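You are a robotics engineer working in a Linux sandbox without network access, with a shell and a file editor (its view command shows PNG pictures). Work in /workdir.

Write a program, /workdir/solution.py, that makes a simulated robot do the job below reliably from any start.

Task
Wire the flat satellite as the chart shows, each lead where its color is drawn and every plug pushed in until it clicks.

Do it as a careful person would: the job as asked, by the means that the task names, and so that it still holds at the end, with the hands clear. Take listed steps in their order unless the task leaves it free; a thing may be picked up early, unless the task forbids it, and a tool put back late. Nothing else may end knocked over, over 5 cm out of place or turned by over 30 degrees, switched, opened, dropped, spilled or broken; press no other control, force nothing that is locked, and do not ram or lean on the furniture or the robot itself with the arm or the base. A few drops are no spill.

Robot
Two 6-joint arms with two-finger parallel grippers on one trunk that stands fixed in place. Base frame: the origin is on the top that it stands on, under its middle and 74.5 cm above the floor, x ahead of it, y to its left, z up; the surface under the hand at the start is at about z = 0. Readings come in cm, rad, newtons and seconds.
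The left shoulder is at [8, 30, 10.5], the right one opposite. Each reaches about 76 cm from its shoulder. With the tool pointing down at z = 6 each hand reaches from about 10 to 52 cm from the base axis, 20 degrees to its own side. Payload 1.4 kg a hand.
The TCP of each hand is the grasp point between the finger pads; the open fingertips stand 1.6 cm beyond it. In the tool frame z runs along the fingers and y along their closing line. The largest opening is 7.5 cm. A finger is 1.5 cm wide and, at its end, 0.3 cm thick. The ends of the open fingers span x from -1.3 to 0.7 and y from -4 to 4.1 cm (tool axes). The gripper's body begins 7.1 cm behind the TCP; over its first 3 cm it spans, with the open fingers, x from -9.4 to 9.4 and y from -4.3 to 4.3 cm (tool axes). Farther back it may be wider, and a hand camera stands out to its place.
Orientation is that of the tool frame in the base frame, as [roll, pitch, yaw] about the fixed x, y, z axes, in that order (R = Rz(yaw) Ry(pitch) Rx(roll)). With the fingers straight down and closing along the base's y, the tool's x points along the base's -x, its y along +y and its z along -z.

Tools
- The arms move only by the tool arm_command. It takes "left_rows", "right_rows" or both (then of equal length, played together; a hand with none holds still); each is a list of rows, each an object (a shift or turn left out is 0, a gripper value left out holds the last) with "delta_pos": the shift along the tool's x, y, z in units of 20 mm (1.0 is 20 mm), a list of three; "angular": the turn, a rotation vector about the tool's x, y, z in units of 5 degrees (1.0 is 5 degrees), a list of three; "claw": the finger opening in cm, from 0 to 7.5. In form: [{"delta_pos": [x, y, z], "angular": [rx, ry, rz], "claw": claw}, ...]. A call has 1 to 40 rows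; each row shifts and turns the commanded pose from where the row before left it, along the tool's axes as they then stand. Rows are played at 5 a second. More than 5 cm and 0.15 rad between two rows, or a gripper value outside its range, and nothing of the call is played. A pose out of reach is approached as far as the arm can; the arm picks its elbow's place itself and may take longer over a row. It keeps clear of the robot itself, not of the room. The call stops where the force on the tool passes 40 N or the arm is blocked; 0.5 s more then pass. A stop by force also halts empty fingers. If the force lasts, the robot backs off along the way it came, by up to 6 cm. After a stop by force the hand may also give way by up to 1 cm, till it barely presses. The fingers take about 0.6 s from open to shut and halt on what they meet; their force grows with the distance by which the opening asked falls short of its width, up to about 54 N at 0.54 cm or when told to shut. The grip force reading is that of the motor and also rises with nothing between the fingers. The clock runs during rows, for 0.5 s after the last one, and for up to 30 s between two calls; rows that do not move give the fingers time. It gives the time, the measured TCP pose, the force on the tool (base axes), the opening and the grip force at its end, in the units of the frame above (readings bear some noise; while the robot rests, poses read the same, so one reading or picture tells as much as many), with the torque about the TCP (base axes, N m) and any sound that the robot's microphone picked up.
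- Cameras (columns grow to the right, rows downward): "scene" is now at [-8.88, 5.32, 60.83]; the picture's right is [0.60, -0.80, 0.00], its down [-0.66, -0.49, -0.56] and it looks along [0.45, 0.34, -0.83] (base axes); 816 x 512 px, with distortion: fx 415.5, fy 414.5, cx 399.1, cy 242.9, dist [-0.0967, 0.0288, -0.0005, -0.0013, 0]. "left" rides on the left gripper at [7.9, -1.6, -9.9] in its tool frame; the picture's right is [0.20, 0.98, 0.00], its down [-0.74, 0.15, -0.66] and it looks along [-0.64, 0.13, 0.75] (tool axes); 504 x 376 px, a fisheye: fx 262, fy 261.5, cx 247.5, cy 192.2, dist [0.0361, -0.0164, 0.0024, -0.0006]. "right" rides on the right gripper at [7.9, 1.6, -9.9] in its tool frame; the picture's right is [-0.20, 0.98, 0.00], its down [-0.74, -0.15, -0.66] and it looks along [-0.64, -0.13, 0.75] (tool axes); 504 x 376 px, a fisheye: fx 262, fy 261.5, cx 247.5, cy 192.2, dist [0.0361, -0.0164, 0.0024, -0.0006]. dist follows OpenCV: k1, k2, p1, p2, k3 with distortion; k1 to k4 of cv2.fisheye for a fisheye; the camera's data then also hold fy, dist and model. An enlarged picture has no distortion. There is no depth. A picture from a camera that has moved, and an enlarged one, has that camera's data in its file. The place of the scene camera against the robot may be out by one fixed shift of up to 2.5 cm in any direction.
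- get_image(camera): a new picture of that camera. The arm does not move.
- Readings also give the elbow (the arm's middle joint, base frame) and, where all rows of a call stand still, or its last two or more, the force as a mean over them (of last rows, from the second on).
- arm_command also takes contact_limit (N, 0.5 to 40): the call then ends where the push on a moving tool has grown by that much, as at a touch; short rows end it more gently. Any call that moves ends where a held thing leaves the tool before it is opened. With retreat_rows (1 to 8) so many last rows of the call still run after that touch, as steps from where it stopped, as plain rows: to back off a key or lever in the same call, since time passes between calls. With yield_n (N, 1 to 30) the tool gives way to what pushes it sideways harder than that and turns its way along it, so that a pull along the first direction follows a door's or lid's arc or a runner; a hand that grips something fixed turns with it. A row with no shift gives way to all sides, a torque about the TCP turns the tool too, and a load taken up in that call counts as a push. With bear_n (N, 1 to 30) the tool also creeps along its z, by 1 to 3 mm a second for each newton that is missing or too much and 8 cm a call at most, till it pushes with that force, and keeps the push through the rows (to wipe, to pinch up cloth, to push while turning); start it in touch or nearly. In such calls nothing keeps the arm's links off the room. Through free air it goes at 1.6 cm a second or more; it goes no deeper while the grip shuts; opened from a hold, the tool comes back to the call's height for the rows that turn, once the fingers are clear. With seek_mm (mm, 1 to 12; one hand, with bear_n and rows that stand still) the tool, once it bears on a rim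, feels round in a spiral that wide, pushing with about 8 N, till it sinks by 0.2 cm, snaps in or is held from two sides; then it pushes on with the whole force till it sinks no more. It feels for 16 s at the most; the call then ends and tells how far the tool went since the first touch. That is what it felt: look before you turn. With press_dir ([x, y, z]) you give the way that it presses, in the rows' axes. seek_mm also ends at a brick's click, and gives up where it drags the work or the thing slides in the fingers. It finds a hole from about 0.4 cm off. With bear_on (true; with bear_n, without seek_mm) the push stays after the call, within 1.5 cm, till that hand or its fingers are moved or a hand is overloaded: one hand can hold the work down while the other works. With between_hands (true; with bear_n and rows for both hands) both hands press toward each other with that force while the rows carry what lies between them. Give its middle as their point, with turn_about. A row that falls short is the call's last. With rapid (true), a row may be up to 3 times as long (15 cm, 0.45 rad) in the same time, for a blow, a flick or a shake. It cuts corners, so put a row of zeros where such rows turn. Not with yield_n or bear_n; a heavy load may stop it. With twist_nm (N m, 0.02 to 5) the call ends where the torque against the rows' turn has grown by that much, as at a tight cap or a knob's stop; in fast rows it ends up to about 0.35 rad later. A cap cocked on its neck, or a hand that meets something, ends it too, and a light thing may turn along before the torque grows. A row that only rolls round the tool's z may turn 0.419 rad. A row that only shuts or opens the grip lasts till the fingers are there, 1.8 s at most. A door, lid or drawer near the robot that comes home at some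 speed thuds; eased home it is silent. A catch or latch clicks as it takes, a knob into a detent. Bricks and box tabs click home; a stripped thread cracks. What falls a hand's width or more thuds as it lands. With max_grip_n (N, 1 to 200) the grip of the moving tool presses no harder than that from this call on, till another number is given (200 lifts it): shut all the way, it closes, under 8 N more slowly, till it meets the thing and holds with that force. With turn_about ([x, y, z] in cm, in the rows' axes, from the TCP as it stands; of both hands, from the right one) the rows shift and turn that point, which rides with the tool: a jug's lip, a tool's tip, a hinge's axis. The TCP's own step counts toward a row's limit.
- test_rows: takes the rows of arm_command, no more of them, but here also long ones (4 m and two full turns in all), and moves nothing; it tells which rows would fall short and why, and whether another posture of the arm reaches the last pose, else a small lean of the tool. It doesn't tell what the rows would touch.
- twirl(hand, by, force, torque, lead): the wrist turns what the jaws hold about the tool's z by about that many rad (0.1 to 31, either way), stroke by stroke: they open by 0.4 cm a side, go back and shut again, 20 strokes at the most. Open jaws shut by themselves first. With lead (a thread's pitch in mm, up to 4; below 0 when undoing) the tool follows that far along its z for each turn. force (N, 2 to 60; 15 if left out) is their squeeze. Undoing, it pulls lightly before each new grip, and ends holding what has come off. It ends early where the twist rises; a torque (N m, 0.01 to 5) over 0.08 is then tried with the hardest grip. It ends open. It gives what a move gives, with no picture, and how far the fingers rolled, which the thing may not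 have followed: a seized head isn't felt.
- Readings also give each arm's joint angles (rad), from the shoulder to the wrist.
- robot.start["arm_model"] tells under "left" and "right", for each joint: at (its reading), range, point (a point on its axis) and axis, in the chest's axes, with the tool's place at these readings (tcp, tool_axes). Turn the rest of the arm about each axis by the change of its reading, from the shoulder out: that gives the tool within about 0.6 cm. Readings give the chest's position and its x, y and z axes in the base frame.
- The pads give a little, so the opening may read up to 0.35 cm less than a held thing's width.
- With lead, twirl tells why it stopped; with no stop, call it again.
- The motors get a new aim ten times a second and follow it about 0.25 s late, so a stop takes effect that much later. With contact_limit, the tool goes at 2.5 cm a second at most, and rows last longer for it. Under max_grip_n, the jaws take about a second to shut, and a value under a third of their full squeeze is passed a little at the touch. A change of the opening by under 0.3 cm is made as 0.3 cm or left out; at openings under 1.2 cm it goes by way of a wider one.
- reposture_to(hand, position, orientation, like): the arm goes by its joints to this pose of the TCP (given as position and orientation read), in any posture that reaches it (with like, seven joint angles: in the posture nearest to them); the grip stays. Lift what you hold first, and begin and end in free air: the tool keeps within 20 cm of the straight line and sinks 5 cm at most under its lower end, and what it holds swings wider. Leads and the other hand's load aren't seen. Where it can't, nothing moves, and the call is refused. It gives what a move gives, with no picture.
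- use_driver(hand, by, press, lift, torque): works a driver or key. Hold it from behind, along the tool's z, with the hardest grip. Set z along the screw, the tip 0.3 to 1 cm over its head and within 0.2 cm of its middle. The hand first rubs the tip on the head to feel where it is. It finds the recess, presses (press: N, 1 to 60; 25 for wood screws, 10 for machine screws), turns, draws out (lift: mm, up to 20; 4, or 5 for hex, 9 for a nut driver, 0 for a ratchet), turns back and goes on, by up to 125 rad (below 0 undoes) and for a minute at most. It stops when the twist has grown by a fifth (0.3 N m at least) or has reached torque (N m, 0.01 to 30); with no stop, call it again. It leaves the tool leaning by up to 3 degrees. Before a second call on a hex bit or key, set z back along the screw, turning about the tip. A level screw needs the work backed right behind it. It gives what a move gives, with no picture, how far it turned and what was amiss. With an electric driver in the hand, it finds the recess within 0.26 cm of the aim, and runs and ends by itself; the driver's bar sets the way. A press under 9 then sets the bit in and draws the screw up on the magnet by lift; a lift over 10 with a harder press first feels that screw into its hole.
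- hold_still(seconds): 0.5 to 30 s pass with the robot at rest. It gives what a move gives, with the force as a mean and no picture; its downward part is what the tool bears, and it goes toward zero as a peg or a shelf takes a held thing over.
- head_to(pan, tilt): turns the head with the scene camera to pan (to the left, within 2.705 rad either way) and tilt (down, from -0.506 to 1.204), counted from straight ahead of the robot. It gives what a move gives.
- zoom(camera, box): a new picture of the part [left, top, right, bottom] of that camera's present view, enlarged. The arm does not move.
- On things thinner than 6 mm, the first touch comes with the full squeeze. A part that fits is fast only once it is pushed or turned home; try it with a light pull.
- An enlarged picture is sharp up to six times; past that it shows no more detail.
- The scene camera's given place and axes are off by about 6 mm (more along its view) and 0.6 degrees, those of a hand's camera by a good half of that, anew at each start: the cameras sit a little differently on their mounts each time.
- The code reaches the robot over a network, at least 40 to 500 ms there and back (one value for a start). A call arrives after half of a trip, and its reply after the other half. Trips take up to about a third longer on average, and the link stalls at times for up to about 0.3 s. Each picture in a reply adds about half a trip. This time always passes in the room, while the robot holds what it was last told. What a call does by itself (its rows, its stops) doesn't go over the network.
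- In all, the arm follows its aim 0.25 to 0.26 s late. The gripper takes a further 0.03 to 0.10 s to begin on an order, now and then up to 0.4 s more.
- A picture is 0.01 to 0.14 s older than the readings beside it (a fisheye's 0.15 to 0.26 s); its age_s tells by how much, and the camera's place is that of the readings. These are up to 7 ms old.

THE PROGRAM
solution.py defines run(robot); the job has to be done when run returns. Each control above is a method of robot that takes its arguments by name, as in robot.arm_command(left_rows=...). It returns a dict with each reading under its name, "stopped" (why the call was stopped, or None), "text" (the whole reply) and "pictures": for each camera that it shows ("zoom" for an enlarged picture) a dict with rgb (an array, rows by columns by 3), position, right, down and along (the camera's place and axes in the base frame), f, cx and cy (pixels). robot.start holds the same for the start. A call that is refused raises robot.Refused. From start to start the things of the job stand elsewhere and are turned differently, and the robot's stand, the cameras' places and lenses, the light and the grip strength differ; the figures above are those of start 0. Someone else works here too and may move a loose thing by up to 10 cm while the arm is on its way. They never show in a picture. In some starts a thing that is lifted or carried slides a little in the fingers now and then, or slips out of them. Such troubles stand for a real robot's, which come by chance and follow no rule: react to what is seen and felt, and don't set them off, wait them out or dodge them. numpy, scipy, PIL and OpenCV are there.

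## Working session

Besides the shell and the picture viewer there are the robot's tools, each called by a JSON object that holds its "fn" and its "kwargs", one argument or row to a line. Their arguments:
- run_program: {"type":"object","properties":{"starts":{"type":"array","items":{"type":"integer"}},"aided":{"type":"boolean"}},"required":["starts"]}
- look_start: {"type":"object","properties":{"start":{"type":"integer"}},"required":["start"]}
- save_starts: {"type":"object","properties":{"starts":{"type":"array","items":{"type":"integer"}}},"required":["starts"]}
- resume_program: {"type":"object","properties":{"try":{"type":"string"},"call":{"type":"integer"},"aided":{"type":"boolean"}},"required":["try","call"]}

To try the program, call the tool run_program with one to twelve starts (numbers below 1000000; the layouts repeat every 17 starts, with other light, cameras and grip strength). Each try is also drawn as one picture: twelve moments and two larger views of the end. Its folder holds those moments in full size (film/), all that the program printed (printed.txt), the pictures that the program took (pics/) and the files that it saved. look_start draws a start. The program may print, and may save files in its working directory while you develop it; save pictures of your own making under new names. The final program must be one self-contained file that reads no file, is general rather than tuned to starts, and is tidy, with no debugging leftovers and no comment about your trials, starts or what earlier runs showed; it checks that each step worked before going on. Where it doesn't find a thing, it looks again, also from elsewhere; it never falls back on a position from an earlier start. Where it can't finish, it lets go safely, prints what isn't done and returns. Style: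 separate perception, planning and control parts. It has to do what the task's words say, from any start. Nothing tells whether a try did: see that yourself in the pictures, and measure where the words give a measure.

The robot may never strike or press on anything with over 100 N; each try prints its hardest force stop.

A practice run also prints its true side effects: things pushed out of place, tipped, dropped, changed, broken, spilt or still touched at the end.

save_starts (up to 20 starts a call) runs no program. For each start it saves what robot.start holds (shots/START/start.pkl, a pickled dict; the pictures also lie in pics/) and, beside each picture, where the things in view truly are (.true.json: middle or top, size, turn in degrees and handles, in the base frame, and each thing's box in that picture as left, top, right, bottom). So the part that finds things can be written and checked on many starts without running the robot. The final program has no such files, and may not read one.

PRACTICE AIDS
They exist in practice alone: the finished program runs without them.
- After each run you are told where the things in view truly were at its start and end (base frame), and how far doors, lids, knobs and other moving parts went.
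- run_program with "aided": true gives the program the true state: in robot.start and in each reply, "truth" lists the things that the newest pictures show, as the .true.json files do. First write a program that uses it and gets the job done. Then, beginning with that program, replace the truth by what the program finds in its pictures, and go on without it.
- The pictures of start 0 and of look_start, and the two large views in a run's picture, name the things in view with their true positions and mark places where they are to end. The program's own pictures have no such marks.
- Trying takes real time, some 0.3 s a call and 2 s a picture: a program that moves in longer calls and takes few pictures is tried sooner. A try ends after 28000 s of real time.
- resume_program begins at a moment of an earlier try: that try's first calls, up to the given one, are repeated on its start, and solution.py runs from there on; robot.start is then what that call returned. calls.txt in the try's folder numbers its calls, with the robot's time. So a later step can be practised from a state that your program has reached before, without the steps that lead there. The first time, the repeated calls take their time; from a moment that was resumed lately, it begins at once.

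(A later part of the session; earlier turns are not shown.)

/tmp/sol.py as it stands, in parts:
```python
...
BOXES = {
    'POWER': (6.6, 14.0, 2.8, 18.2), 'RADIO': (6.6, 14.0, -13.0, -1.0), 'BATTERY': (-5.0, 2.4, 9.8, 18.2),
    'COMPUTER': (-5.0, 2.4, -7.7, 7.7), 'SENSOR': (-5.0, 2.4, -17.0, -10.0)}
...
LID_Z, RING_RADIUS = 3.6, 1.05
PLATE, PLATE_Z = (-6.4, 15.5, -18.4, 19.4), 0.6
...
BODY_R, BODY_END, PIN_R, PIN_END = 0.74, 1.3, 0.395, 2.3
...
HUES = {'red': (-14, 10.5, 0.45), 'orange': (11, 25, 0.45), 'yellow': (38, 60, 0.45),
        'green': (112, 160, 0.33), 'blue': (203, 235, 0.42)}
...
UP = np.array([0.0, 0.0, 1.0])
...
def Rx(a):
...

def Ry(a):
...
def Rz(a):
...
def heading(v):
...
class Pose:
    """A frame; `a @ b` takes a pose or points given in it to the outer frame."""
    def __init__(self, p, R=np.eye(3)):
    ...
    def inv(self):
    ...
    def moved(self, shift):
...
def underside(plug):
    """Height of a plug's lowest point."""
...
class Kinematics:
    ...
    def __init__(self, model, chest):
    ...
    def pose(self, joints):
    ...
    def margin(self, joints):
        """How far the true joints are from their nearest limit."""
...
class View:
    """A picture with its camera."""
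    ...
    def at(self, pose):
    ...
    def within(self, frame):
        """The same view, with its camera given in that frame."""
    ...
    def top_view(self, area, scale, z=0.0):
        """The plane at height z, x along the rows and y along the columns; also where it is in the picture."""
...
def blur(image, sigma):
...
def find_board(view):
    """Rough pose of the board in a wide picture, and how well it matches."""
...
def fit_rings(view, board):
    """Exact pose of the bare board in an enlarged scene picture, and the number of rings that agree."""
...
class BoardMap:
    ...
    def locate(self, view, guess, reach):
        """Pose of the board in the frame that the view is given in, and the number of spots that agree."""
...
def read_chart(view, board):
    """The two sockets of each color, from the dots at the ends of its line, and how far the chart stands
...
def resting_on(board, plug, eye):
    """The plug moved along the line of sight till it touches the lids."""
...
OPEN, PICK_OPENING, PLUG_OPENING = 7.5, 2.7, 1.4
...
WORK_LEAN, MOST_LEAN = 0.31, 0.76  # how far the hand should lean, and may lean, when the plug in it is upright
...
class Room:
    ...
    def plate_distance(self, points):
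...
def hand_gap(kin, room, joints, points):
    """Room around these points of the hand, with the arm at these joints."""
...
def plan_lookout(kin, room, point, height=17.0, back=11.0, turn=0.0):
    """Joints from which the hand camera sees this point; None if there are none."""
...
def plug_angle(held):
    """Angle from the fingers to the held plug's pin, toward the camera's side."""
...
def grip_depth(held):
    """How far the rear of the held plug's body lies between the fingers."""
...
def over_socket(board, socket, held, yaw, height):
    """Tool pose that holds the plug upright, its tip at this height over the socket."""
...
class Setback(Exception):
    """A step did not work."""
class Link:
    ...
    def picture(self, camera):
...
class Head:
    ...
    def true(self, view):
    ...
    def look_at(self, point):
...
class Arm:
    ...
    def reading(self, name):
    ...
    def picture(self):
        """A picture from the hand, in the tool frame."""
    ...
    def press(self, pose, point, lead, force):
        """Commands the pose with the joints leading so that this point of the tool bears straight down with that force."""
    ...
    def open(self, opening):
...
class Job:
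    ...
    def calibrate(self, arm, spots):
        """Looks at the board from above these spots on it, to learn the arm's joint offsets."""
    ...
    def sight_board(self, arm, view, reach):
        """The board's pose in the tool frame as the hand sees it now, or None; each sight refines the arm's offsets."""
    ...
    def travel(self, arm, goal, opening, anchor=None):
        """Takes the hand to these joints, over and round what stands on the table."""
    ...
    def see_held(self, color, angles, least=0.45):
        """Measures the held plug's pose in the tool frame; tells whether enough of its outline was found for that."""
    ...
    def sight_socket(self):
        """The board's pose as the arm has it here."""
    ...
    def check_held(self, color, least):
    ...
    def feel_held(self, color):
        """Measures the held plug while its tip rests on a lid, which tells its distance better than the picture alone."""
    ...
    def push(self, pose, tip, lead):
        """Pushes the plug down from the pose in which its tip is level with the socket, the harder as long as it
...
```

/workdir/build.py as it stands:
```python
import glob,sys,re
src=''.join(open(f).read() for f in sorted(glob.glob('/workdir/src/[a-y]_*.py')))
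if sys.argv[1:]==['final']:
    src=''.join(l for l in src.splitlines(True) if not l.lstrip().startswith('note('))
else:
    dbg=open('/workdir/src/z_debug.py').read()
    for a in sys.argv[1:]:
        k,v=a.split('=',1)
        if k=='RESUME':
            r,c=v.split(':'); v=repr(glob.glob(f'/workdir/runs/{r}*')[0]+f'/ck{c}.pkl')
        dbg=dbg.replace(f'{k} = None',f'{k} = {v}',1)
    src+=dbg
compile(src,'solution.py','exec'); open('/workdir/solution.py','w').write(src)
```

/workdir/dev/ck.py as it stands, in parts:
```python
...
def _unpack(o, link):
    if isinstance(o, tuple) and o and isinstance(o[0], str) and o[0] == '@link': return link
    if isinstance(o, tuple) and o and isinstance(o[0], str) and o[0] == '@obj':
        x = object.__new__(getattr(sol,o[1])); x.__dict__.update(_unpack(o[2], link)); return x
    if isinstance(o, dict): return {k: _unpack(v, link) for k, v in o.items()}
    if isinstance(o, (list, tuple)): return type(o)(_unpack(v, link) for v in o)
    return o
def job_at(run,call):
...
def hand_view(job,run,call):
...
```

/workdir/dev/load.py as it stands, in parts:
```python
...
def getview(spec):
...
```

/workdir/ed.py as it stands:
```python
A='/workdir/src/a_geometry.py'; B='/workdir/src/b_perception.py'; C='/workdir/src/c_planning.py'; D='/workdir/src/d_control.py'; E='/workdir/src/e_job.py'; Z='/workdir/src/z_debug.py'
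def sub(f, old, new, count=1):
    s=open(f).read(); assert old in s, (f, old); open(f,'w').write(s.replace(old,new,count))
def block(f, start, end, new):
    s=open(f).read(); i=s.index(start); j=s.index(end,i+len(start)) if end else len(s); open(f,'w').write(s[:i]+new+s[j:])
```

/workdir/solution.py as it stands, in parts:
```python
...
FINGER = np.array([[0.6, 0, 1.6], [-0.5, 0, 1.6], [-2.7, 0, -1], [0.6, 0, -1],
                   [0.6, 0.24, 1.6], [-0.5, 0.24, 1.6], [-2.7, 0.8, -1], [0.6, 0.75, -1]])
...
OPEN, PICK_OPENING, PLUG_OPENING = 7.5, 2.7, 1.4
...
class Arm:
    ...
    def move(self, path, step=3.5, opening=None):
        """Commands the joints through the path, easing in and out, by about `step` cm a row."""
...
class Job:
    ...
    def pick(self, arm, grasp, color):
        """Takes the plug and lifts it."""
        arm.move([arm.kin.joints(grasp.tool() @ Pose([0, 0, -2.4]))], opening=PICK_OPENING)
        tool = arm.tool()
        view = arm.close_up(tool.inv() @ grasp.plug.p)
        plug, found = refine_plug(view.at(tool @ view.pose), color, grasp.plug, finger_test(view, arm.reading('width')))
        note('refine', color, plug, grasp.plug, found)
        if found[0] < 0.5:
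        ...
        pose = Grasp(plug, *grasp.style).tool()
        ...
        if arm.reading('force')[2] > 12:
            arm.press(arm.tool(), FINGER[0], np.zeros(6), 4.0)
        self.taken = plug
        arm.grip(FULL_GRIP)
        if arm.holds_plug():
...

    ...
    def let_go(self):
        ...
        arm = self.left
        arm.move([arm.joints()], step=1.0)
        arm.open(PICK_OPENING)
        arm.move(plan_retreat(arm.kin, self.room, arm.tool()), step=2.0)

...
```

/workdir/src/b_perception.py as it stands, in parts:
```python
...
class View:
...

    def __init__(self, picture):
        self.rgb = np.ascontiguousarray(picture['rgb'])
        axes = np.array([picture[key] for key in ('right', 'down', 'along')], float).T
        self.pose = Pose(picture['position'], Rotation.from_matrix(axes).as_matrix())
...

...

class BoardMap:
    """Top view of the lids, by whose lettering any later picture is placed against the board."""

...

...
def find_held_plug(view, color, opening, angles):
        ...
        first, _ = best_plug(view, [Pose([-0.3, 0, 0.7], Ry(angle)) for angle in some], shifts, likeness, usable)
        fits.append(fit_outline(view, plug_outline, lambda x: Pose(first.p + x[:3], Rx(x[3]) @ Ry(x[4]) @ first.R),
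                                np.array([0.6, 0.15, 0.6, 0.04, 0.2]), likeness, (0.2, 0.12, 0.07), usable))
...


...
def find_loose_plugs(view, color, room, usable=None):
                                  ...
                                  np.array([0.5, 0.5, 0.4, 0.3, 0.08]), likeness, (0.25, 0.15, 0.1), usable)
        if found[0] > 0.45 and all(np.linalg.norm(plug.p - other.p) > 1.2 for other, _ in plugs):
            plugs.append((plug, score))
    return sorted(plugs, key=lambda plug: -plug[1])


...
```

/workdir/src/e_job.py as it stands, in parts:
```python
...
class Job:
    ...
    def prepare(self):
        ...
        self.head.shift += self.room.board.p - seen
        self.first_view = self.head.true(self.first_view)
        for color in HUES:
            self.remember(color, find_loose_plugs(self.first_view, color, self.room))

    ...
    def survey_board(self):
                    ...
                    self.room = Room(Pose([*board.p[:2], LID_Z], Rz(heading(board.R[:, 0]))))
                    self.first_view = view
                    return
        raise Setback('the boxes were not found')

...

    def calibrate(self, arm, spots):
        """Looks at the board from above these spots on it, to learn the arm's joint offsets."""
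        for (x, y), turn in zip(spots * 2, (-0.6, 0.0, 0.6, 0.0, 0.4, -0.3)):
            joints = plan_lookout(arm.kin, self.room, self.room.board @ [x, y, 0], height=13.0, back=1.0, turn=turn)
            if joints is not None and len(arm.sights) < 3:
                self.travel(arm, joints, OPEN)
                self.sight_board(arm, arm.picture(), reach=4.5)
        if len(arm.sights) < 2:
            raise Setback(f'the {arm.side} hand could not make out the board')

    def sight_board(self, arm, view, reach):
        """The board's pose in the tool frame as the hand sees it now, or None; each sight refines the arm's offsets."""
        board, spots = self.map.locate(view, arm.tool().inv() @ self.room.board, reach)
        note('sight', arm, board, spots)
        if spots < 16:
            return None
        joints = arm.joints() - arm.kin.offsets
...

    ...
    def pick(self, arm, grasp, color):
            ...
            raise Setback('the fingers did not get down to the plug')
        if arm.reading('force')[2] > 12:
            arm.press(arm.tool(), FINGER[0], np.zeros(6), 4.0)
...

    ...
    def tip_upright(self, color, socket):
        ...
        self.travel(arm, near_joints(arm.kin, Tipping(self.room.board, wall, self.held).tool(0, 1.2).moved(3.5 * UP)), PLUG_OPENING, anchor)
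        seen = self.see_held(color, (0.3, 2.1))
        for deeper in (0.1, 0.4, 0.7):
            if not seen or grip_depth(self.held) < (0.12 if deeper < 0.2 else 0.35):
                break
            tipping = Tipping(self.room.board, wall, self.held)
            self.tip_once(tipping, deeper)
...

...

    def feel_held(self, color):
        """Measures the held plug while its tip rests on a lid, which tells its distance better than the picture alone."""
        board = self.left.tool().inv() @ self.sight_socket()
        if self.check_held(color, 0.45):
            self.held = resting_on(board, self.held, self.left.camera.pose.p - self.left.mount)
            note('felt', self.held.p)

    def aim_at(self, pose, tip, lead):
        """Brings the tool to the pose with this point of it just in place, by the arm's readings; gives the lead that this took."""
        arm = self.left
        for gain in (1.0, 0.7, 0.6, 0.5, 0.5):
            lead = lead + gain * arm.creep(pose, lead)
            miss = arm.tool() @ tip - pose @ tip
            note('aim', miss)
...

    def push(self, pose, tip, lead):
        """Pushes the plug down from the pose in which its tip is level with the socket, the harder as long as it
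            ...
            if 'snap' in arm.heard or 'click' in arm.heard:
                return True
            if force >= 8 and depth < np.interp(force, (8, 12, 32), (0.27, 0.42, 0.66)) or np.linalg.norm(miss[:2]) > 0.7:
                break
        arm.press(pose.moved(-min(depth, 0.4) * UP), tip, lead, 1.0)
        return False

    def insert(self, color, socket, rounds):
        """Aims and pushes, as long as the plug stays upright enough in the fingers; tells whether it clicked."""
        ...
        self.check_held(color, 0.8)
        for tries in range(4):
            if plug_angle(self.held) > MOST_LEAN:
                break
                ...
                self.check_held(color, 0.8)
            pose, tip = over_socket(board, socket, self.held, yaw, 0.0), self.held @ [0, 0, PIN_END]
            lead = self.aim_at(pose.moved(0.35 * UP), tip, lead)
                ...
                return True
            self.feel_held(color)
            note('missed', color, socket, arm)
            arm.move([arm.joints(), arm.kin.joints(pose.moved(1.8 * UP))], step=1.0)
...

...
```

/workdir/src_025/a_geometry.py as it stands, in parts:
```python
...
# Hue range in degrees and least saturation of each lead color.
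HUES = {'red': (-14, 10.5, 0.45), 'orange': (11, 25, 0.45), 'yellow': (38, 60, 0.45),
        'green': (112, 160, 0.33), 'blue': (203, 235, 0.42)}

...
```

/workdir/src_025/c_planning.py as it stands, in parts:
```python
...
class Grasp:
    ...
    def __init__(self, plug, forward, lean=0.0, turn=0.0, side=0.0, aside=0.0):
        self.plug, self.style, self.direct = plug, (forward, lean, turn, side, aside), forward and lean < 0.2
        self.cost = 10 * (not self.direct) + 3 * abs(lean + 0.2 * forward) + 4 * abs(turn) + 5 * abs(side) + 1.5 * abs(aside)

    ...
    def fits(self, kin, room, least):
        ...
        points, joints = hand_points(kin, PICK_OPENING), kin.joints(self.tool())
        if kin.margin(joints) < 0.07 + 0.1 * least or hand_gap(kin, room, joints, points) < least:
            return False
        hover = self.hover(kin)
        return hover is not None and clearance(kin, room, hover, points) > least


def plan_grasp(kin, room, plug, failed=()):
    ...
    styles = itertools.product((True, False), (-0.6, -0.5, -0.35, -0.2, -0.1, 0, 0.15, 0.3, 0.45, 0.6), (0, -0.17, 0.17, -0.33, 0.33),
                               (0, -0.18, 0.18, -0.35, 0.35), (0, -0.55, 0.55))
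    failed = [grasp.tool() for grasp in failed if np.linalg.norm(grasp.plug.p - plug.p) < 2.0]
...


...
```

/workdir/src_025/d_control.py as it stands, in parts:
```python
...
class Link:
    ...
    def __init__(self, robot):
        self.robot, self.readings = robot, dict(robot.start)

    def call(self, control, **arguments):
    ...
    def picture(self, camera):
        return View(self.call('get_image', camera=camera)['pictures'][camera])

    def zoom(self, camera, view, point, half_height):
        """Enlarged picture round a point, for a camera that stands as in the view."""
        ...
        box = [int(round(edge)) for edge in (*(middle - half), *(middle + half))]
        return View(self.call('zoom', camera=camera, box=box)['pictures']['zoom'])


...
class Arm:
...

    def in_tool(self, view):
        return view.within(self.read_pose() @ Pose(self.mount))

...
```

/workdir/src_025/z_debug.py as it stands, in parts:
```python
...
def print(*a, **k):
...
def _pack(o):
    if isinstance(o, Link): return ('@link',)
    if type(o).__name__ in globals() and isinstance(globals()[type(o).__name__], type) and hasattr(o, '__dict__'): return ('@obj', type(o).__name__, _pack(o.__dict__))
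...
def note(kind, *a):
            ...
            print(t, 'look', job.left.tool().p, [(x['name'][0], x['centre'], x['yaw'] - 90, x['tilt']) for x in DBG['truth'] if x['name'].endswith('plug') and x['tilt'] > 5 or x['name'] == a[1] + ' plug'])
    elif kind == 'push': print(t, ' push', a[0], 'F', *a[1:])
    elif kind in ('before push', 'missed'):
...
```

View /workdir/v/a.png

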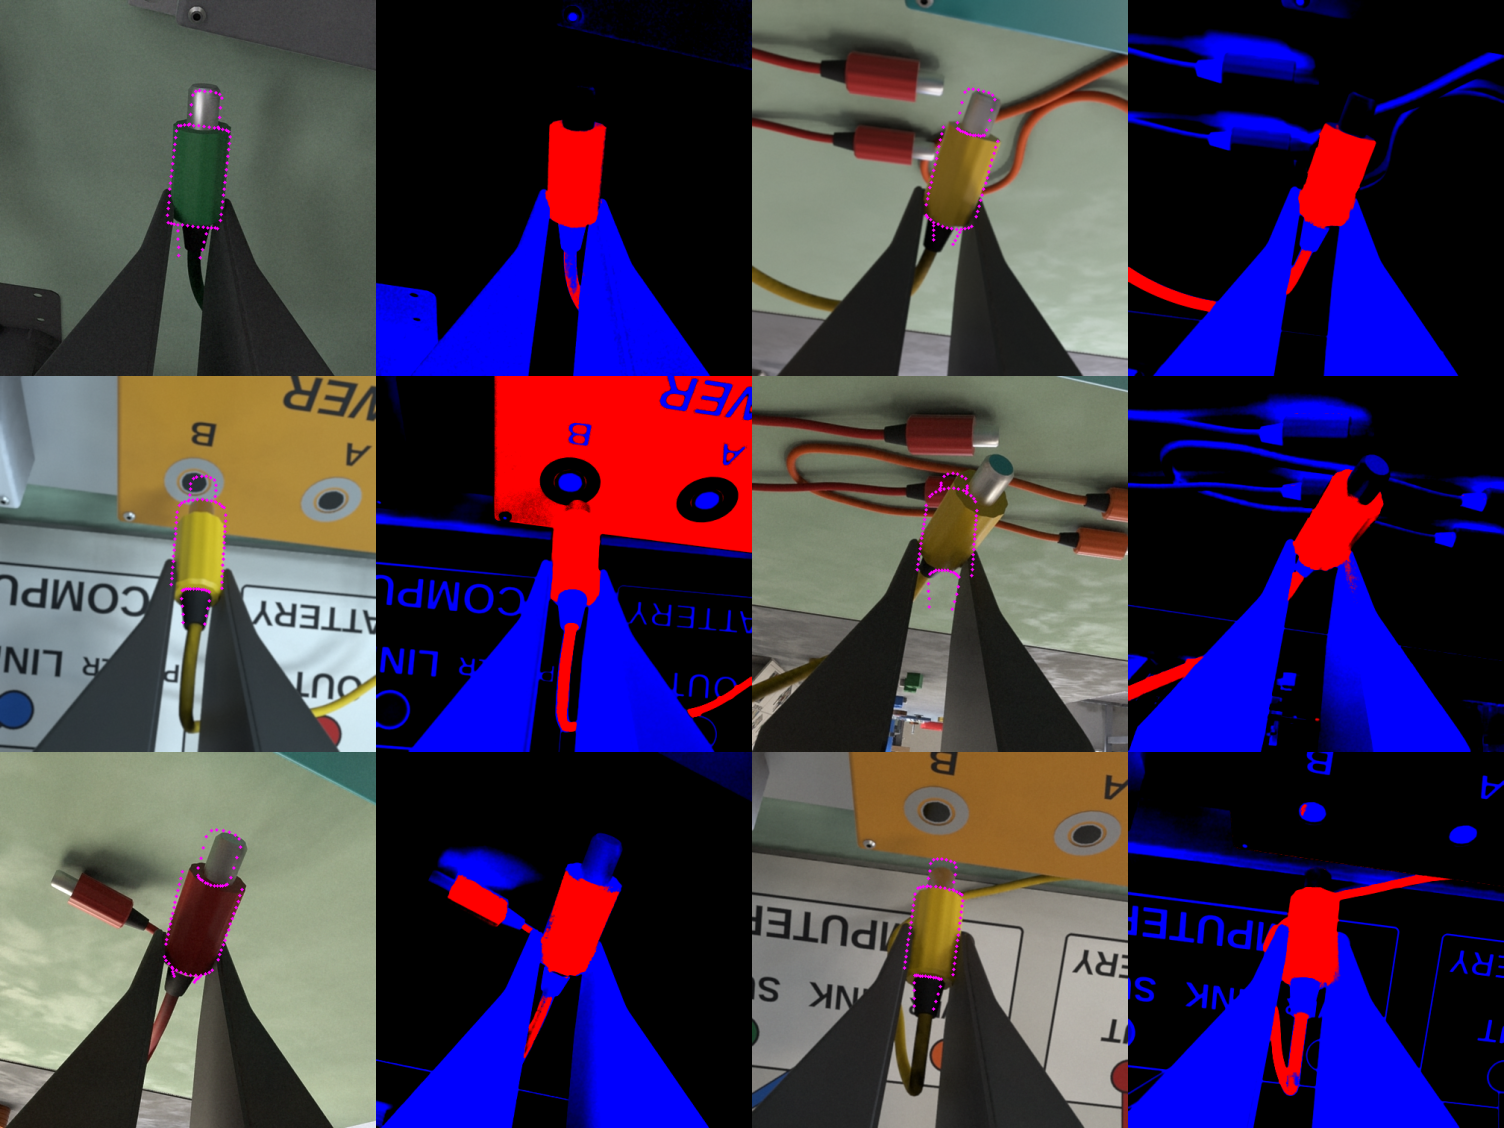

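```bash
cd /workdir && python3 - <<'E'
from ed import *
sub(B,"Pose(first.p + x[:3], Rx(x[3]) @ Ry(x[4]) @ first.R),","Pose(first.p + x[:3], first.R @ Ry(x[4]) @ Rx(x[3])),")
E
cd dev && python3 held3.py 025_start4:431:green 025_start14:69:yellow 025_start15:119:yellow 025_start9:70:yellow 025_start7:451:red 025_start16:46:yellow && cat > hues2.py <<'E'
from held3 import *
seen=set()
for d in sorted(glob.glob('/workdir/runs/02[1-5]_*'),reverse=True):
    run=d.split('/')[-1]; s=run.split('start')[1]
    if s in seen: continue
    try: log=open(d+'/log.txt').read()
    except: continue
    m=re.search(r'yaw POWER B .*?#(\d+) held',log,re.S); r=re.findall(r'#(\d+) refine',log); w=re.search(r'wall .*?#(\d+) held',log,re.S)
    if not m: continue
    seen.add(s); out=[]
    for c,reg in ((m[1],np.s_[:120]),(m[1],np.s_[200:290,225:290]),(r[0],np.s_[:]),(w[1],np.s_[150:300,200:330])):
        rgb=blur(getview(f'{run}:{c}')['rgb'].copy(),0.8)[reg]
        h,sa,v=np.moveaxis(cv2.cvtColor(rgb.astype(np.float32)/255,cv2.COLOR_RGB2HSV),-1,0)
        k=cv2.erode(((h>26)&(h<65)&(sa>0.45)).astype(np.uint8),np.ones((5,5)))>0
        out.append(np.percentile(h[k],[3,50,90]).round() if k.any() else None)
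    print(s,'lid',out[0],'plug over lid',out[1],'lying',out[2],'held',out[3])
E
python3 hues2.py
```

```text
025_start4:431:green [ 1.45 -0.12  1.38] 82.68027156880724 [1.   0.57 1.  ] (504, 504, 3)
025_start14:69:yellow [1.3  0.17 1.5 ] 80.66734089679203 [0.93 0.46 1.  ] (504, 504, 3)
025_start15:119:yellow [0.64 0.02 2.27] 36.04262109551038 [0.64 0.13 1.  ] (504, 504, 3)
025_start9:70:yellow [1.29 0.13 1.84] 102.7395438230802 [0.32 0.15 0.11] (504, 504, 3)
025_start7:451:red [1.33 0.17 1.3 ] 91.16702052054521 [0.91 0.71 0.75] (504, 504, 3)
025_start16:46:yellow [-0.26  0.1   2.6 ] 47.53028309766167 [0.82 0.36 0.46] (504, 504, 3)
9 lid [31. 32. 33.] plug over lid [40. 44. 46.] lying [42. 44. 46.] held [42. 44. 45.]
8 lid [34. 35. 35.] plug over lid [44. 47. 47.] lying [46. 47. 48.] held [44. 45. 47.]
7 lid [33. 33. 34.] plug over lid [42. 44. 46.] lying [43. 44. 49.] held [42. 45. 46.]
6 lid [31. 32. 33.] plug over lid [42. 44. 45.] lying [42. 44. 45.] held [38. 43. 45.]
4 lid [32. 33. 34.] plug over lid [44. 45. 46.] lying [45. 46. 47.] held [43. 45. 47.]
3 lid [31. 31. 32.] plug over lid [41. 43. 43.] lying [41. 42. 43.] held [39. 42. 44.]
16 lid [33. 33. 34.] plug over lid [43. 45. 47.] lying [44. 46. 47.] held [43. 46. 49.]
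15 lid [40. 41. 41.] plug over lid [53. 54. 55.] lying [54. 55. 58.] held [53. 54. 55.]
14 lid [32. 33. 33.] plug over lid [42. 45. 46.] lying [43. 45. 46.] held [41. 43. 45.]
13 lid [33. 33. 34.] plug over lid [44. 46. 46.] lying [44. 45. 46.] held [40. 45. 46.]
12 lid [34. 35. 35.] plug over lid [44. 45. 47.] lying [44. 47. 49.] held [44. 46. 50.]
0 lid [32. 33. 34.] plug over lid [42. 44. 46.] lying [42. 44. 45.] held [42. 44. 46.]
5 lid [33. 33. 34.] plug over lid [44. 46. 47.] lying [44. 45. 46.] held [42. 45. 47.]
2 lid [33. 34. 34.] plug over lid [45. 47. 47.] lying [44. 47. 48.] held [43. 45. 47.]
11 lid [34. 35. 35.] plug over lid [45. 48. 49.] lying [45. 48. 51.] held [44. 47. 49.]
10 lid [32. 33. 34.] plug over lid [45. 47. 48.] lying [46. 47. 49.] held [44. 46. 48.]
1 lid [34. 34. 35.] plug over lid [45. 47. 48.] lying [45. 46. 48.] held [44. 46. 48.]
```

```bash
cd /workdir/dev && cat > wb.py <<'E'
from ck import *
import colorsys
seen=set()
def hue(c): return colorsys.rgb_to_hsv(*c)[0]*360
def lids(v):
    o={}
    for n,a in BOXES.items():
        top,s=v.top_view(np.array(a)+[.5,-.5,.5,-.5],3); o[n]=np.median(top[s],axis=0).astype(float) if s.mean()>0.5 else np.full(3,np.nan)
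    return o
for d in sorted(glob.glob('/workdir/runs/02[1-5]_*'),reverse=True):
    run=d.split('/')[-1]; s=run.split('start')[1]
    if s in seen or not glob.glob(d+'/ck14.pkl'): continue
    seen.add(s); job=job_at(run,14); out=[]
    for c in (10,12,14):
        v,tool=hand_view(job,run,c); b,n=job.map.locate(v,tool.inv()@job.room.board,2.5); L=lids(v.within(b)); out.append(L)
    L=out[1]; fv=job.first_view; b,n=job.map.locate(fv,job.room.board,2.5); H=lids(fv.within(b if b else job.room.board))
    f=lambda L:'radio %s r/g %.2f b/g %.2f sensor %.2f %.2f power hue %.0f -> %.0f'%(L['RADIO'],*(L['RADIO']/L['RADIO'][1])[::2],*(L['SENSOR']/L['SENSOR'][1])[::2],hue(L['POWER']),hue(L['POWER']/L['RADIO']))
    print(s.rjust(2),f(L),'|',' '.join('%.2f'%(o['RADIO'][0]/o['RADIO'][1]) for o in out),'| head',f(H))
E
python3 wb.py
```

```text
 9 radio [141. 135. 131.] r/g 1.04 b/g 0.97 sensor 1.05 0.98 power hue 32 -> 34 | 1.04 1.04 1.04 | head radio [159. 151. 143.] r/g 1.05 b/g 0.95 sensor 1.06 0.96 power hue 32 -> 34
 8 radio [170. 169. 167.] r/g 1.01 b/g 0.99 sensor 0.99 1.01 power hue 35 -> 36 | 1.01 1.01 1.01 | head radio [194. 204. 210.] r/g 0.95 b/g 1.03 sensor 0.93 1.04 power hue 38 -> 35
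 7 radio [165. 159. 149.] r/g 1.04 b/g 0.94 sensor 1.02 0.94 power hue 34 -> 35 | 1.05 1.04 1.04 | head radio [133. 126. 117.] r/g 1.06 b/g 0.93 sensor 1.06 0.93 power hue 33 -> 35
 6 radio [163.  157.  155.5] r/g 1.04 b/g 0.99 sensor 1.03 1.00 power hue 33 -> 34 | 1.04 1.04 1.04 | head radio [139. 137. 140.] r/g 1.01 b/g 1.02 sensor 1.01 1.02 power hue 33 -> 34
 4 radio [147. 144. 145.] r/g 1.02 b/g 1.01 sensor 1.00 1.02 power hue 34 -> 35 | 1.02 1.02 1.02 | head radio [121. 120. 121.] r/g 1.01 b/g 1.01 sensor 1.00 1.03 power hue 34 -> 35
 3 radio [135. 125. 120.] r/g 1.08 b/g 0.96 sensor 1.08 0.99 power hue 31 -> 34 | 1.04 1.08 1.07 | head radio [143. 132. 125.] r/g 1.08 b/g 0.95 sensor 1.08 0.95 power hue 31 -> 34
16 radio [140. 139. 140.] r/g 1.01 b/g 1.01 sensor 1.00 1.03 power hue 34 -> 34 | 0.97 1.01 1.01 | head radio [120. 118. 119.] r/g 1.02 b/g 1.01 sensor 1.00 1.03 power hue 34 -> 35
15 radio [138.  155.5 167. ] r/g 0.89 b/g 1.07 sensor 0.87 1.10 power hue 41 -> 35 | 0.84 0.89 0.89 | head radio [168. 172. 175.] r/g 0.98 b/g 1.02 sensor 0.96 1.03 power hue 36 -> 35
14 radio [179. 172. 173.] r/g 1.04 b/g 1.01 sensor 1.05 1.02 power hue 34 -> 36 | 1.05 1.04 1.04 | head radio [153.  146.5 145. ] r/g 1.04 b/g 0.99 sensor 1.05 0.99 power hue 32 -> 34
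13 radio [143. 140. 131.] r/g 1.02 b/g 0.94 sensor 1.01 0.95 power hue 34 -> 34 | 0.98 1.02 1.03 | head radio [135. 130. 125.] r/g 1.04 b/g 0.96 sensor 1.03 0.97 power hue 33 -> 35
12 radio [155. 155. 154.] r/g 1.00 b/g 0.99 sensor 0.99 1.00 power hue 35 -> 35 | 0.97 1.00 1.00 | head radio [145. 143. 135.] r/g 1.01 b/g 0.94 sensor 1.01 0.94 power hue 35 -> 35
 0 radio [161.  153.5 145. ] r/g 1.05 b/g 0.94 sensor 1.04 0.96 power hue 34 -> 35 | 1.05 1.05 1.04 | head radio [170. 158. 148.] r/g 1.08 b/g 0.94 sensor 1.07 0.93 power hue 32 -> 35
 5 radio [132. 127. 120.] r/g 1.04 b/g 0.94 sensor 1.01 0.96 power hue 33 -> 34 | 1.00 1.04 1.04 | head radio [128. 123. 118.] r/g 1.04 b/g 0.96 sensor 1.03 0.97 power hue 34 -> 35
 2 radio [124. 123. 126.] r/g 1.01 b/g 1.02 sensor 0.99 1.04 power hue 33 -> 34 | 0.98 1.01 1.01 | head radio [170. 174. 179.] r/g 0.98 b/g 1.03 sensor 0.97 1.05 power hue 36 -> 35
11 radio [125. 127. 129.] r/g 0.98 b/g 1.02 sensor 0.98 1.03 power hue 35 -> 35 | 0.97 0.98 0.99 | head radio [153. 158. 158.] r/g 0.97 b/g 1.00 sensor 0.95 1.01 power hue 36 -> 35
10 radio [142. 143. 143.] r/g 0.99 b/g 1.00 sensor 0.99 1.02 power hue 34 -> 33 | 0.96 0.99 1.00 | head radio [164. 161. 162.] r/g 1.02 b/g 1.01 sensor 1.00 1.02 power hue 33 -> 34
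 1 radio [108.  109.  110.5] r/g 0.99 b/g 1.01 sensor 0.98 1.03 power hue 34 -> 34 | 0.99 0.99 0.99 | head radio [151. 150. 150.] r/g 1.01 b/g 1.00 sensor 0.99 1.02 power hue 34 -> 34
```

```bash
cd /workdir && python3 - <<'E'
from ed import *
# white balance
sub(B,'''    def __init__(self, picture):
        self.rgb = np.ascontiguousarray(picture['rgb'])
''','''    def __init__(self, picture, gains=1.0):
        self.rgb = np.ascontiguousarray(np.minimum(picture['rgb'] * gains + 0.5, 255), np.uint8)
''')
sub(B,'''class BoardMap:''','''def white_gains(views):
    """Gains for red, green and blue that take the color cast off the gray lids, for views in the board frame."""
    tops = [view.top_view(BOXES[name], 3) for view in views for name in ('RADIO', 'SENSOR')]
    gray = np.concatenate([top[seen] for top, seen in tops]) + 1.0
    return np.median(gray.mean(1, keepdims=True) / gray, axis=0) if len(gray) > 100 else 1.0


class BoardMap:''')
sub(D,"self.robot, self.readings = robot, dict(robot.start)","self.robot, self.readings = robot, dict(robot.start)\n        self.gains = {'scene': 1.0, 'left': 1.0, 'right': 1.0}")
sub(D,"['pictures'][camera])\n\n    def zoom","['pictures'][camera], self.gains[camera])\n\n    def zoom")
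sub(D,"['pictures']['zoom'])","['pictures']['zoom'], self.gains[camera])")
sub(E,'''                    self.first_view = view
''','''                    self.link.gains['scene'] = white_gains([close.within(board)])
                    self.first_view = self.head.look_at(np.array(point))
''')
sub(E,'''        self.first_view = self.head.true(self.first_view)
''','''        self.first_view = self.first_view.at(self.first_view.pose.moved(self.room.board.p - seen))
''')
block(E,"    def calibrate(","    def sight_board",'''    def calibrate(self, arm, spots):
        """Looks at the board from above these spots on it, to learn the arm's joint offsets and its camera's color cast."""
        views = []
        for (x, y), turn in zip(spots * 2, (-0.6, 0.0, 0.6, 0.0, 0.4, -0.3)):
            joints = plan_lookout(arm.kin, self.room, self.room.board @ [x, y, 0], height=13.0, back=1.0, turn=turn)
            if joints is not None and len(arm.sights) < 3:
                self.travel(arm, joints, OPEN)
                view = arm.picture()
                board = self.sight_board(arm, view, reach=4.5)
                views += [view.within(board)] if board else []
        if len(arm.sights) < 2:
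            raise Setback(f'the {arm.side} hand could not make out the board')
        self.link.gains[arm.side] = white_gains(views)
        note('gains', self.link.gains)

''')
sub(Z,"if isinstance(o, Link): return ('@link',)","if isinstance(o, Link): return ('@link', o.gains)")
sub(Z,"and o[0] == '@link': return link","and o[0] == '@link':\n        if len(o) > 1: link.gains = o[1]\n        return link")
E
cd dev && cat > wb2.py <<'E'
from ck import *
import collections
seen=set(); R=collections.defaultdict(list)
def hsv(rgb): return np.moveaxis(cv2.cvtColor(blur(rgb,0.8).astype(np.float32)/255,cv2.COLOR_RGB2HSV),-1,0)
for d in sorted(glob.glob('/workdir/runs/02[1-5]_*'),reverse=True):
    run=d.split('/')[-1]; s=run.split('start')[1]
    if s in seen or not glob.glob(d+'/ck14.pkl') or not glob.glob(d+'/log.txt'): continue
    seen.add(s); job=job_at(run,14); views=[]
    for c in (10,12,14):
        v,tool=hand_view(job,run,c); b,n=job.map.locate(v,tool.inv()@job.room.board,2.5); views.append(v.within(b))
    g=white_gains(views); done=set()
    top,sn=views[1].at(views[1].pose).top_view(np.array(BOXES['POWER'])+[.5,-.5,.5,-.5],3); h,sa,_=hsv(np.minimum(top*g,255).astype(np.uint8)); R['lid'].append((s,*np.percentile(h[sn&(sa>0.45)],[3,50,97]),np.percentile(sa[sn],50)))
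    for l in open(d+'/log.txt'):
        if '=====' in l: color=l.split()[3]
        m=re.search(r'#(\d+) refine',l)
        if m and color not in done:
            done.add(color); h,sa,v=hsv(View(getview(f'{run}:{m[1]}'),g).rgb); lo,hi,least=HUES[color]; mid=(lo+hi)/2
            h=(h-mid+180)%360-180+mid
            k=cv2.erode(((h>lo-4)&(h<hi+4)&(sa>least-0.05)).astype(np.uint8),np.ones((13,13)))>0
            if k.any(): R[color].append((s,*np.percentile(h[k],[3,50,97]),np.percentile(sa[k],5)))
            if color=='yellow': R['table'].append((s,*np.percentile(h,[20,50,80]),np.percentile(sa,80)))
    print(s,g,end='; ')
print()
for c,r in R.items():
    a=np.array([x[1:] for x in r]); print(c,HUES.get(c),'min',a.min(0),'max',a.max(0))
E
python3 wb2.py
```

```text
9 [0.96 1.   1.04]; 8 [1.   1.   1.01]; 7 [0.96 0.99 1.05]; 6 [0.97 1.01 1.02]; 4 [1.   1.01 1.  ]; 3 [0.95 1.01 1.05]; 16 [1. 1. 1.]; 15 [1.12 0.99 0.91]; 14 [0.98 1.02 1.01]; 13 [0.97 0.99 1.05]; 12 [1. 1. 1.]; 0 [0.96 1.   1.05]; 5 [0.97 0.99 1.05]; 2 [1.01 1.01 0.99]; 11 [1.02 1.   0.98]; 10 [1.01 1.   0.99]; 1 [1.01 1.   0.99]; 
lid None min [31.82 33.4  34.04  0.69] max [33.59 35.16 35.64  0.74]
yellow (38, 60, 0.45) min [43.85 45.15 46.67  0.49] max [46.88 47.55 54.72  0.77]
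table None min [ 80.   106.96 111.43   0.12] max [116.25 136.67 147.27   0.16]
blue (203, 235, 0.42) min [215.49 216.96 217.89   0.5 ] max [216.8  218.18 221.54   0.71]
orange (11, 25, 0.45) min [11.35 15.47 16.47  0.49] max [17.2  17.74 18.82  0.77]
green (112, 160, 0.33) min [130.43 135.   137.37   0.31] max [136.22 139.09 150.77   0.55]
red (-14, 10.5, 0.45) min [-5.19  0.    2.18  0.48] max [1.56 2.5  5.11 0.71]
```

```bash
cd /workdir && python3 - <<'E'
from ed import *
sub(A,"""HUES = {'red': (-14, 10.5, 0.45), 'orange': (11, 25, 0.45), 'yellow': (38, 60, 0.45),
        'green': (112, 160, 0.33), 'blue': (203, 235, 0.42)}""","""HUES = {'red': (-14, 9.5, 0.43), 'orange': (10, 26, 0.43), 'yellow': (39.5, 60, 0.43),
        'green': (115, 160, 0.31), 'blue': (203, 235, 0.42)}""")
# grasps
sub(C,"3 * abs(lean + 0.2 * forward)","3 * abs(lean + 0.07 * forward)")
sub(C,"(0, -0.18, 0.18, -0.35, 0.35), (0, -0.55, 0.55))","(0, -0.18, 0.18, -0.35, 0.35), (0, -0.35, 0.35))")
sub(C,"""        if kin.margin(joints) < 0.07 + 0.1 * least or hand_gap(kin, room, joints, points) < least:
            return False
""","""        margin = min(kin.margin(joints), kin.margin(kin.joints(self.tool() @ Pose([0, 0, -2.4]))))
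        if margin < 0.07 + 0.1 * least or hand_gap(kin, room, joints, points) < least:
            return False
""")
sub(C,"1.5 * abs(aside)","2.5 * abs(aside)")
# loose plugs never lie under the table
sub(B,"""        if found[0] > 0.45 and all(np.linalg.norm(plug.p - other.p) > 1.2 for other, _ in plugs):
            plugs.append((plug, score))""","""        sunk = (PLATE_Z if room.plate_distance(plug.p) < BODY_R else 0.0) - 0.25 - underside(plug)
        if found[0] > 0.45 and all(np.linalg.norm(plug.p - other.p) > 1.2 for other, _ in plugs):
            plugs.append((plug.moved(max(0.0, sunk) * ray / ray[2]), score))""")
sub(E,"if arm.reading('force')[2] > 12:","if arm.reading('force')[2] > 10:")
sub(E,"""        seen = self.see_held(color, (0.3, 2.1))
        for deeper in (0.1, 0.4, 0.7):
            if not seen or grip_depth(self.held) < (0.12 if deeper < 0.2 else 0.35):
                break
""","""        seen, daring = self.see_held(color, (0.3, 2.1)), 0.05 * min(len(self.failed_walls), 5)
        for deeper in (0.1, 0.4, 0.7):
            if not seen or grip_depth(self.held) + daring < (0.17 if deeper < 0.2 else 0.4):
                break
""")
block(E,"    def feel_held(","    def aim_at",'''    def feel_held(self, color):
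        """Looks at the plug after a push. Tells how deep its tip is in the socket; if it rests on the lid instead,
        that tells its distance better than the picture alone."""
        board = self.left.tool().inv() @ self.sight_socket()
        if not self.check_held(color, 0.45):
            return 0.0
        sunk = -underside(board.inv() @ self.held)
        if sunk < 0.3:
            self.held = resting_on(board, self.held, self.left.camera.pose.p - self.left.mount)
        note('felt', self.held.p, sunk)
        return sunk * (sunk >= 0.3)

''')
block(E,"    def push(","    def insert",'''    def push(self, pose, tip, lead, sunk=0.0):
        """Pushes the plug down from the pose in which its tip is level with the socket, the harder as long as it
        goes in; tells whether it clicked. It is known to be in by `sunk` already."""
        arm = self.left
        if sunk:
            pose = pose.moved(((arm.tool() @ tip - pose @ tip)[2] + sunk) * UP)
        depth = max(0.1, sunk)
        for force in (0, 2, 5, 8, 12, 16, 20, 24, 28, 32):
            try:
                arm.press(pose.moved(-depth * UP), tip, lead, force)
            except Setback:
                if not arm.clicked():
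                    raise
            miss = arm.tool() @ tip - pose @ tip
            depth = max(0.1, -miss[2])
            note('push', miss, arm.reading('force'), '%.1f' % force, arm.heard)
            if arm.clicked():
                return True
            stalled = force >= 8 and depth < np.interp(force, (8, 12, 32), (0.27, 0.42, 0.66))
            if stalled or np.linalg.norm(miss[:2]) > 0.5 + 0.6 * depth:
                break
        arm.press(pose.moved(-min(depth, 0.4) * UP), tip, lead, 1.0)
        return False

''')
sub(E,"        for tries in range(4):\n            if plug_angle(self.held) > MOST_LEAN:","        for tries, nudge in enumerate((0.0, 0.0, -0.14, 0.14)):\n            if plug_angle(self.held) > MOST_LEAN:")
sub(E,"pose, tip = over_socket(board, socket, self.held, yaw, 0.0), self.held @ [0, 0, PIN_END]","""pose = over_socket(board, socket, self.held, yaw, 0.0).moved(board.R @ Rz(yaw) @ [nudge, 0, 0])
            tip = self.held @ [0, 0, PIN_END]""")
sub(E,"""            self.feel_held(color)
""","""            sunk = self.feel_held(color)
            if sunk and self.push(pose, tip, lead, sunk):
                return True
""")
sub(D,"""    def in_tool(self""","""    def clicked(self):
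        return 'snap' in self.heard or 'click' in self.heard

    def in_tool(self""")
sub(E,"""            return True
        except Setback as setback:
            print(f'With the""","""            return True
        except (Setback, ValueError, IndexError, cv2.error) as setback:
            note('trace', setback)
            print(f'With the""")
sub(Z,"    elif kind == 'push':","    elif kind == 'trace':\n        if not isinstance(a[0], Setback): print(traceback.format_exc())\n    elif kind == 'push':")
E
cd dev && cat > chart2.py <<'E'
from ck import *
seen=set()
for d in sorted(glob.glob('/workdir/runs/02[1-5]_*'),reverse=True):
    run=d.split('/')[-1]; s=run.split('start')[1]
    if s in seen or not glob.glob(d+'/ck14.pkl'): continue
    seen.add(s); job=job_at(run,14)
    v=View(getview(f'{run}:4')); rough,_=find_board(v); close=View(getview(f'{run}:5')); b,_=fit_rings(close,rough); g=white_gains([close.within(b)])
    ch=View(getview(f'{run}:8'),g); ch=ch.at(ch.pose.moved([0,0,LID_Z-b.p[2]]))
    r=read_chart(ch,Pose([*b.p[:2],LID_Z],Rz(heading(b.R[:,0]))))
    print(s,g,r and r[0]==job.wiring,r and round(r[1]-job.room.chart_aside,2),end=' | ')
E
python3 chart2.py
```

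```text
9 [0.95 1.   1.05] True 0.01 | 8 [1.05 0.99 0.96] True 0.0 | 7 [0.94 0.99 1.07] True 0.0 | 6 [1.   1.01 0.99] True 0.0 | 4 [1. 1. 1.] True 0.0 | 3 [0.93 1.01 1.07] True 0.0 | 16 [1. 1. 1.] True 0.0 | 15 [1.03 1.   0.98] True 0.0 | 14 [0.97 1.01 1.02] True 0.0 | 13 [0.97 1.   1.04] True 0.01 | 12 [0.97 0.99 1.05] True 0.0 | 0 [0.93 1.   1.07] True 0.0 | 5 [0.97 1.   1.03] True 0.01 | 2 [1.03 1.   0.97] True 0.01 | 11 [1.02 0.99 0.99] True -0.01 | 10 [0.99 1.01 1.  ] True 0.01 | 1 [1. 1. 1.] True 0.0 | 
```

```bash
cd /workdir && python3 - <<'E'
from ed import *
sub(E,"""        arm.move([arm.joints()], step=1.0)
        arm.open(PICK_OPENING)
        arm.move(plan_retreat""","""        arm.press(arm.tool(), FINGER[0], np.zeros(6), 4.0)
        arm.open(PICK_OPENING)
        arm.move(plan_retreat""")
E
python3 build.py MAX_REAL=6000 && python3 -m pyflakes solution.py 2>/dev/null | head
```

```text
(no output)
```

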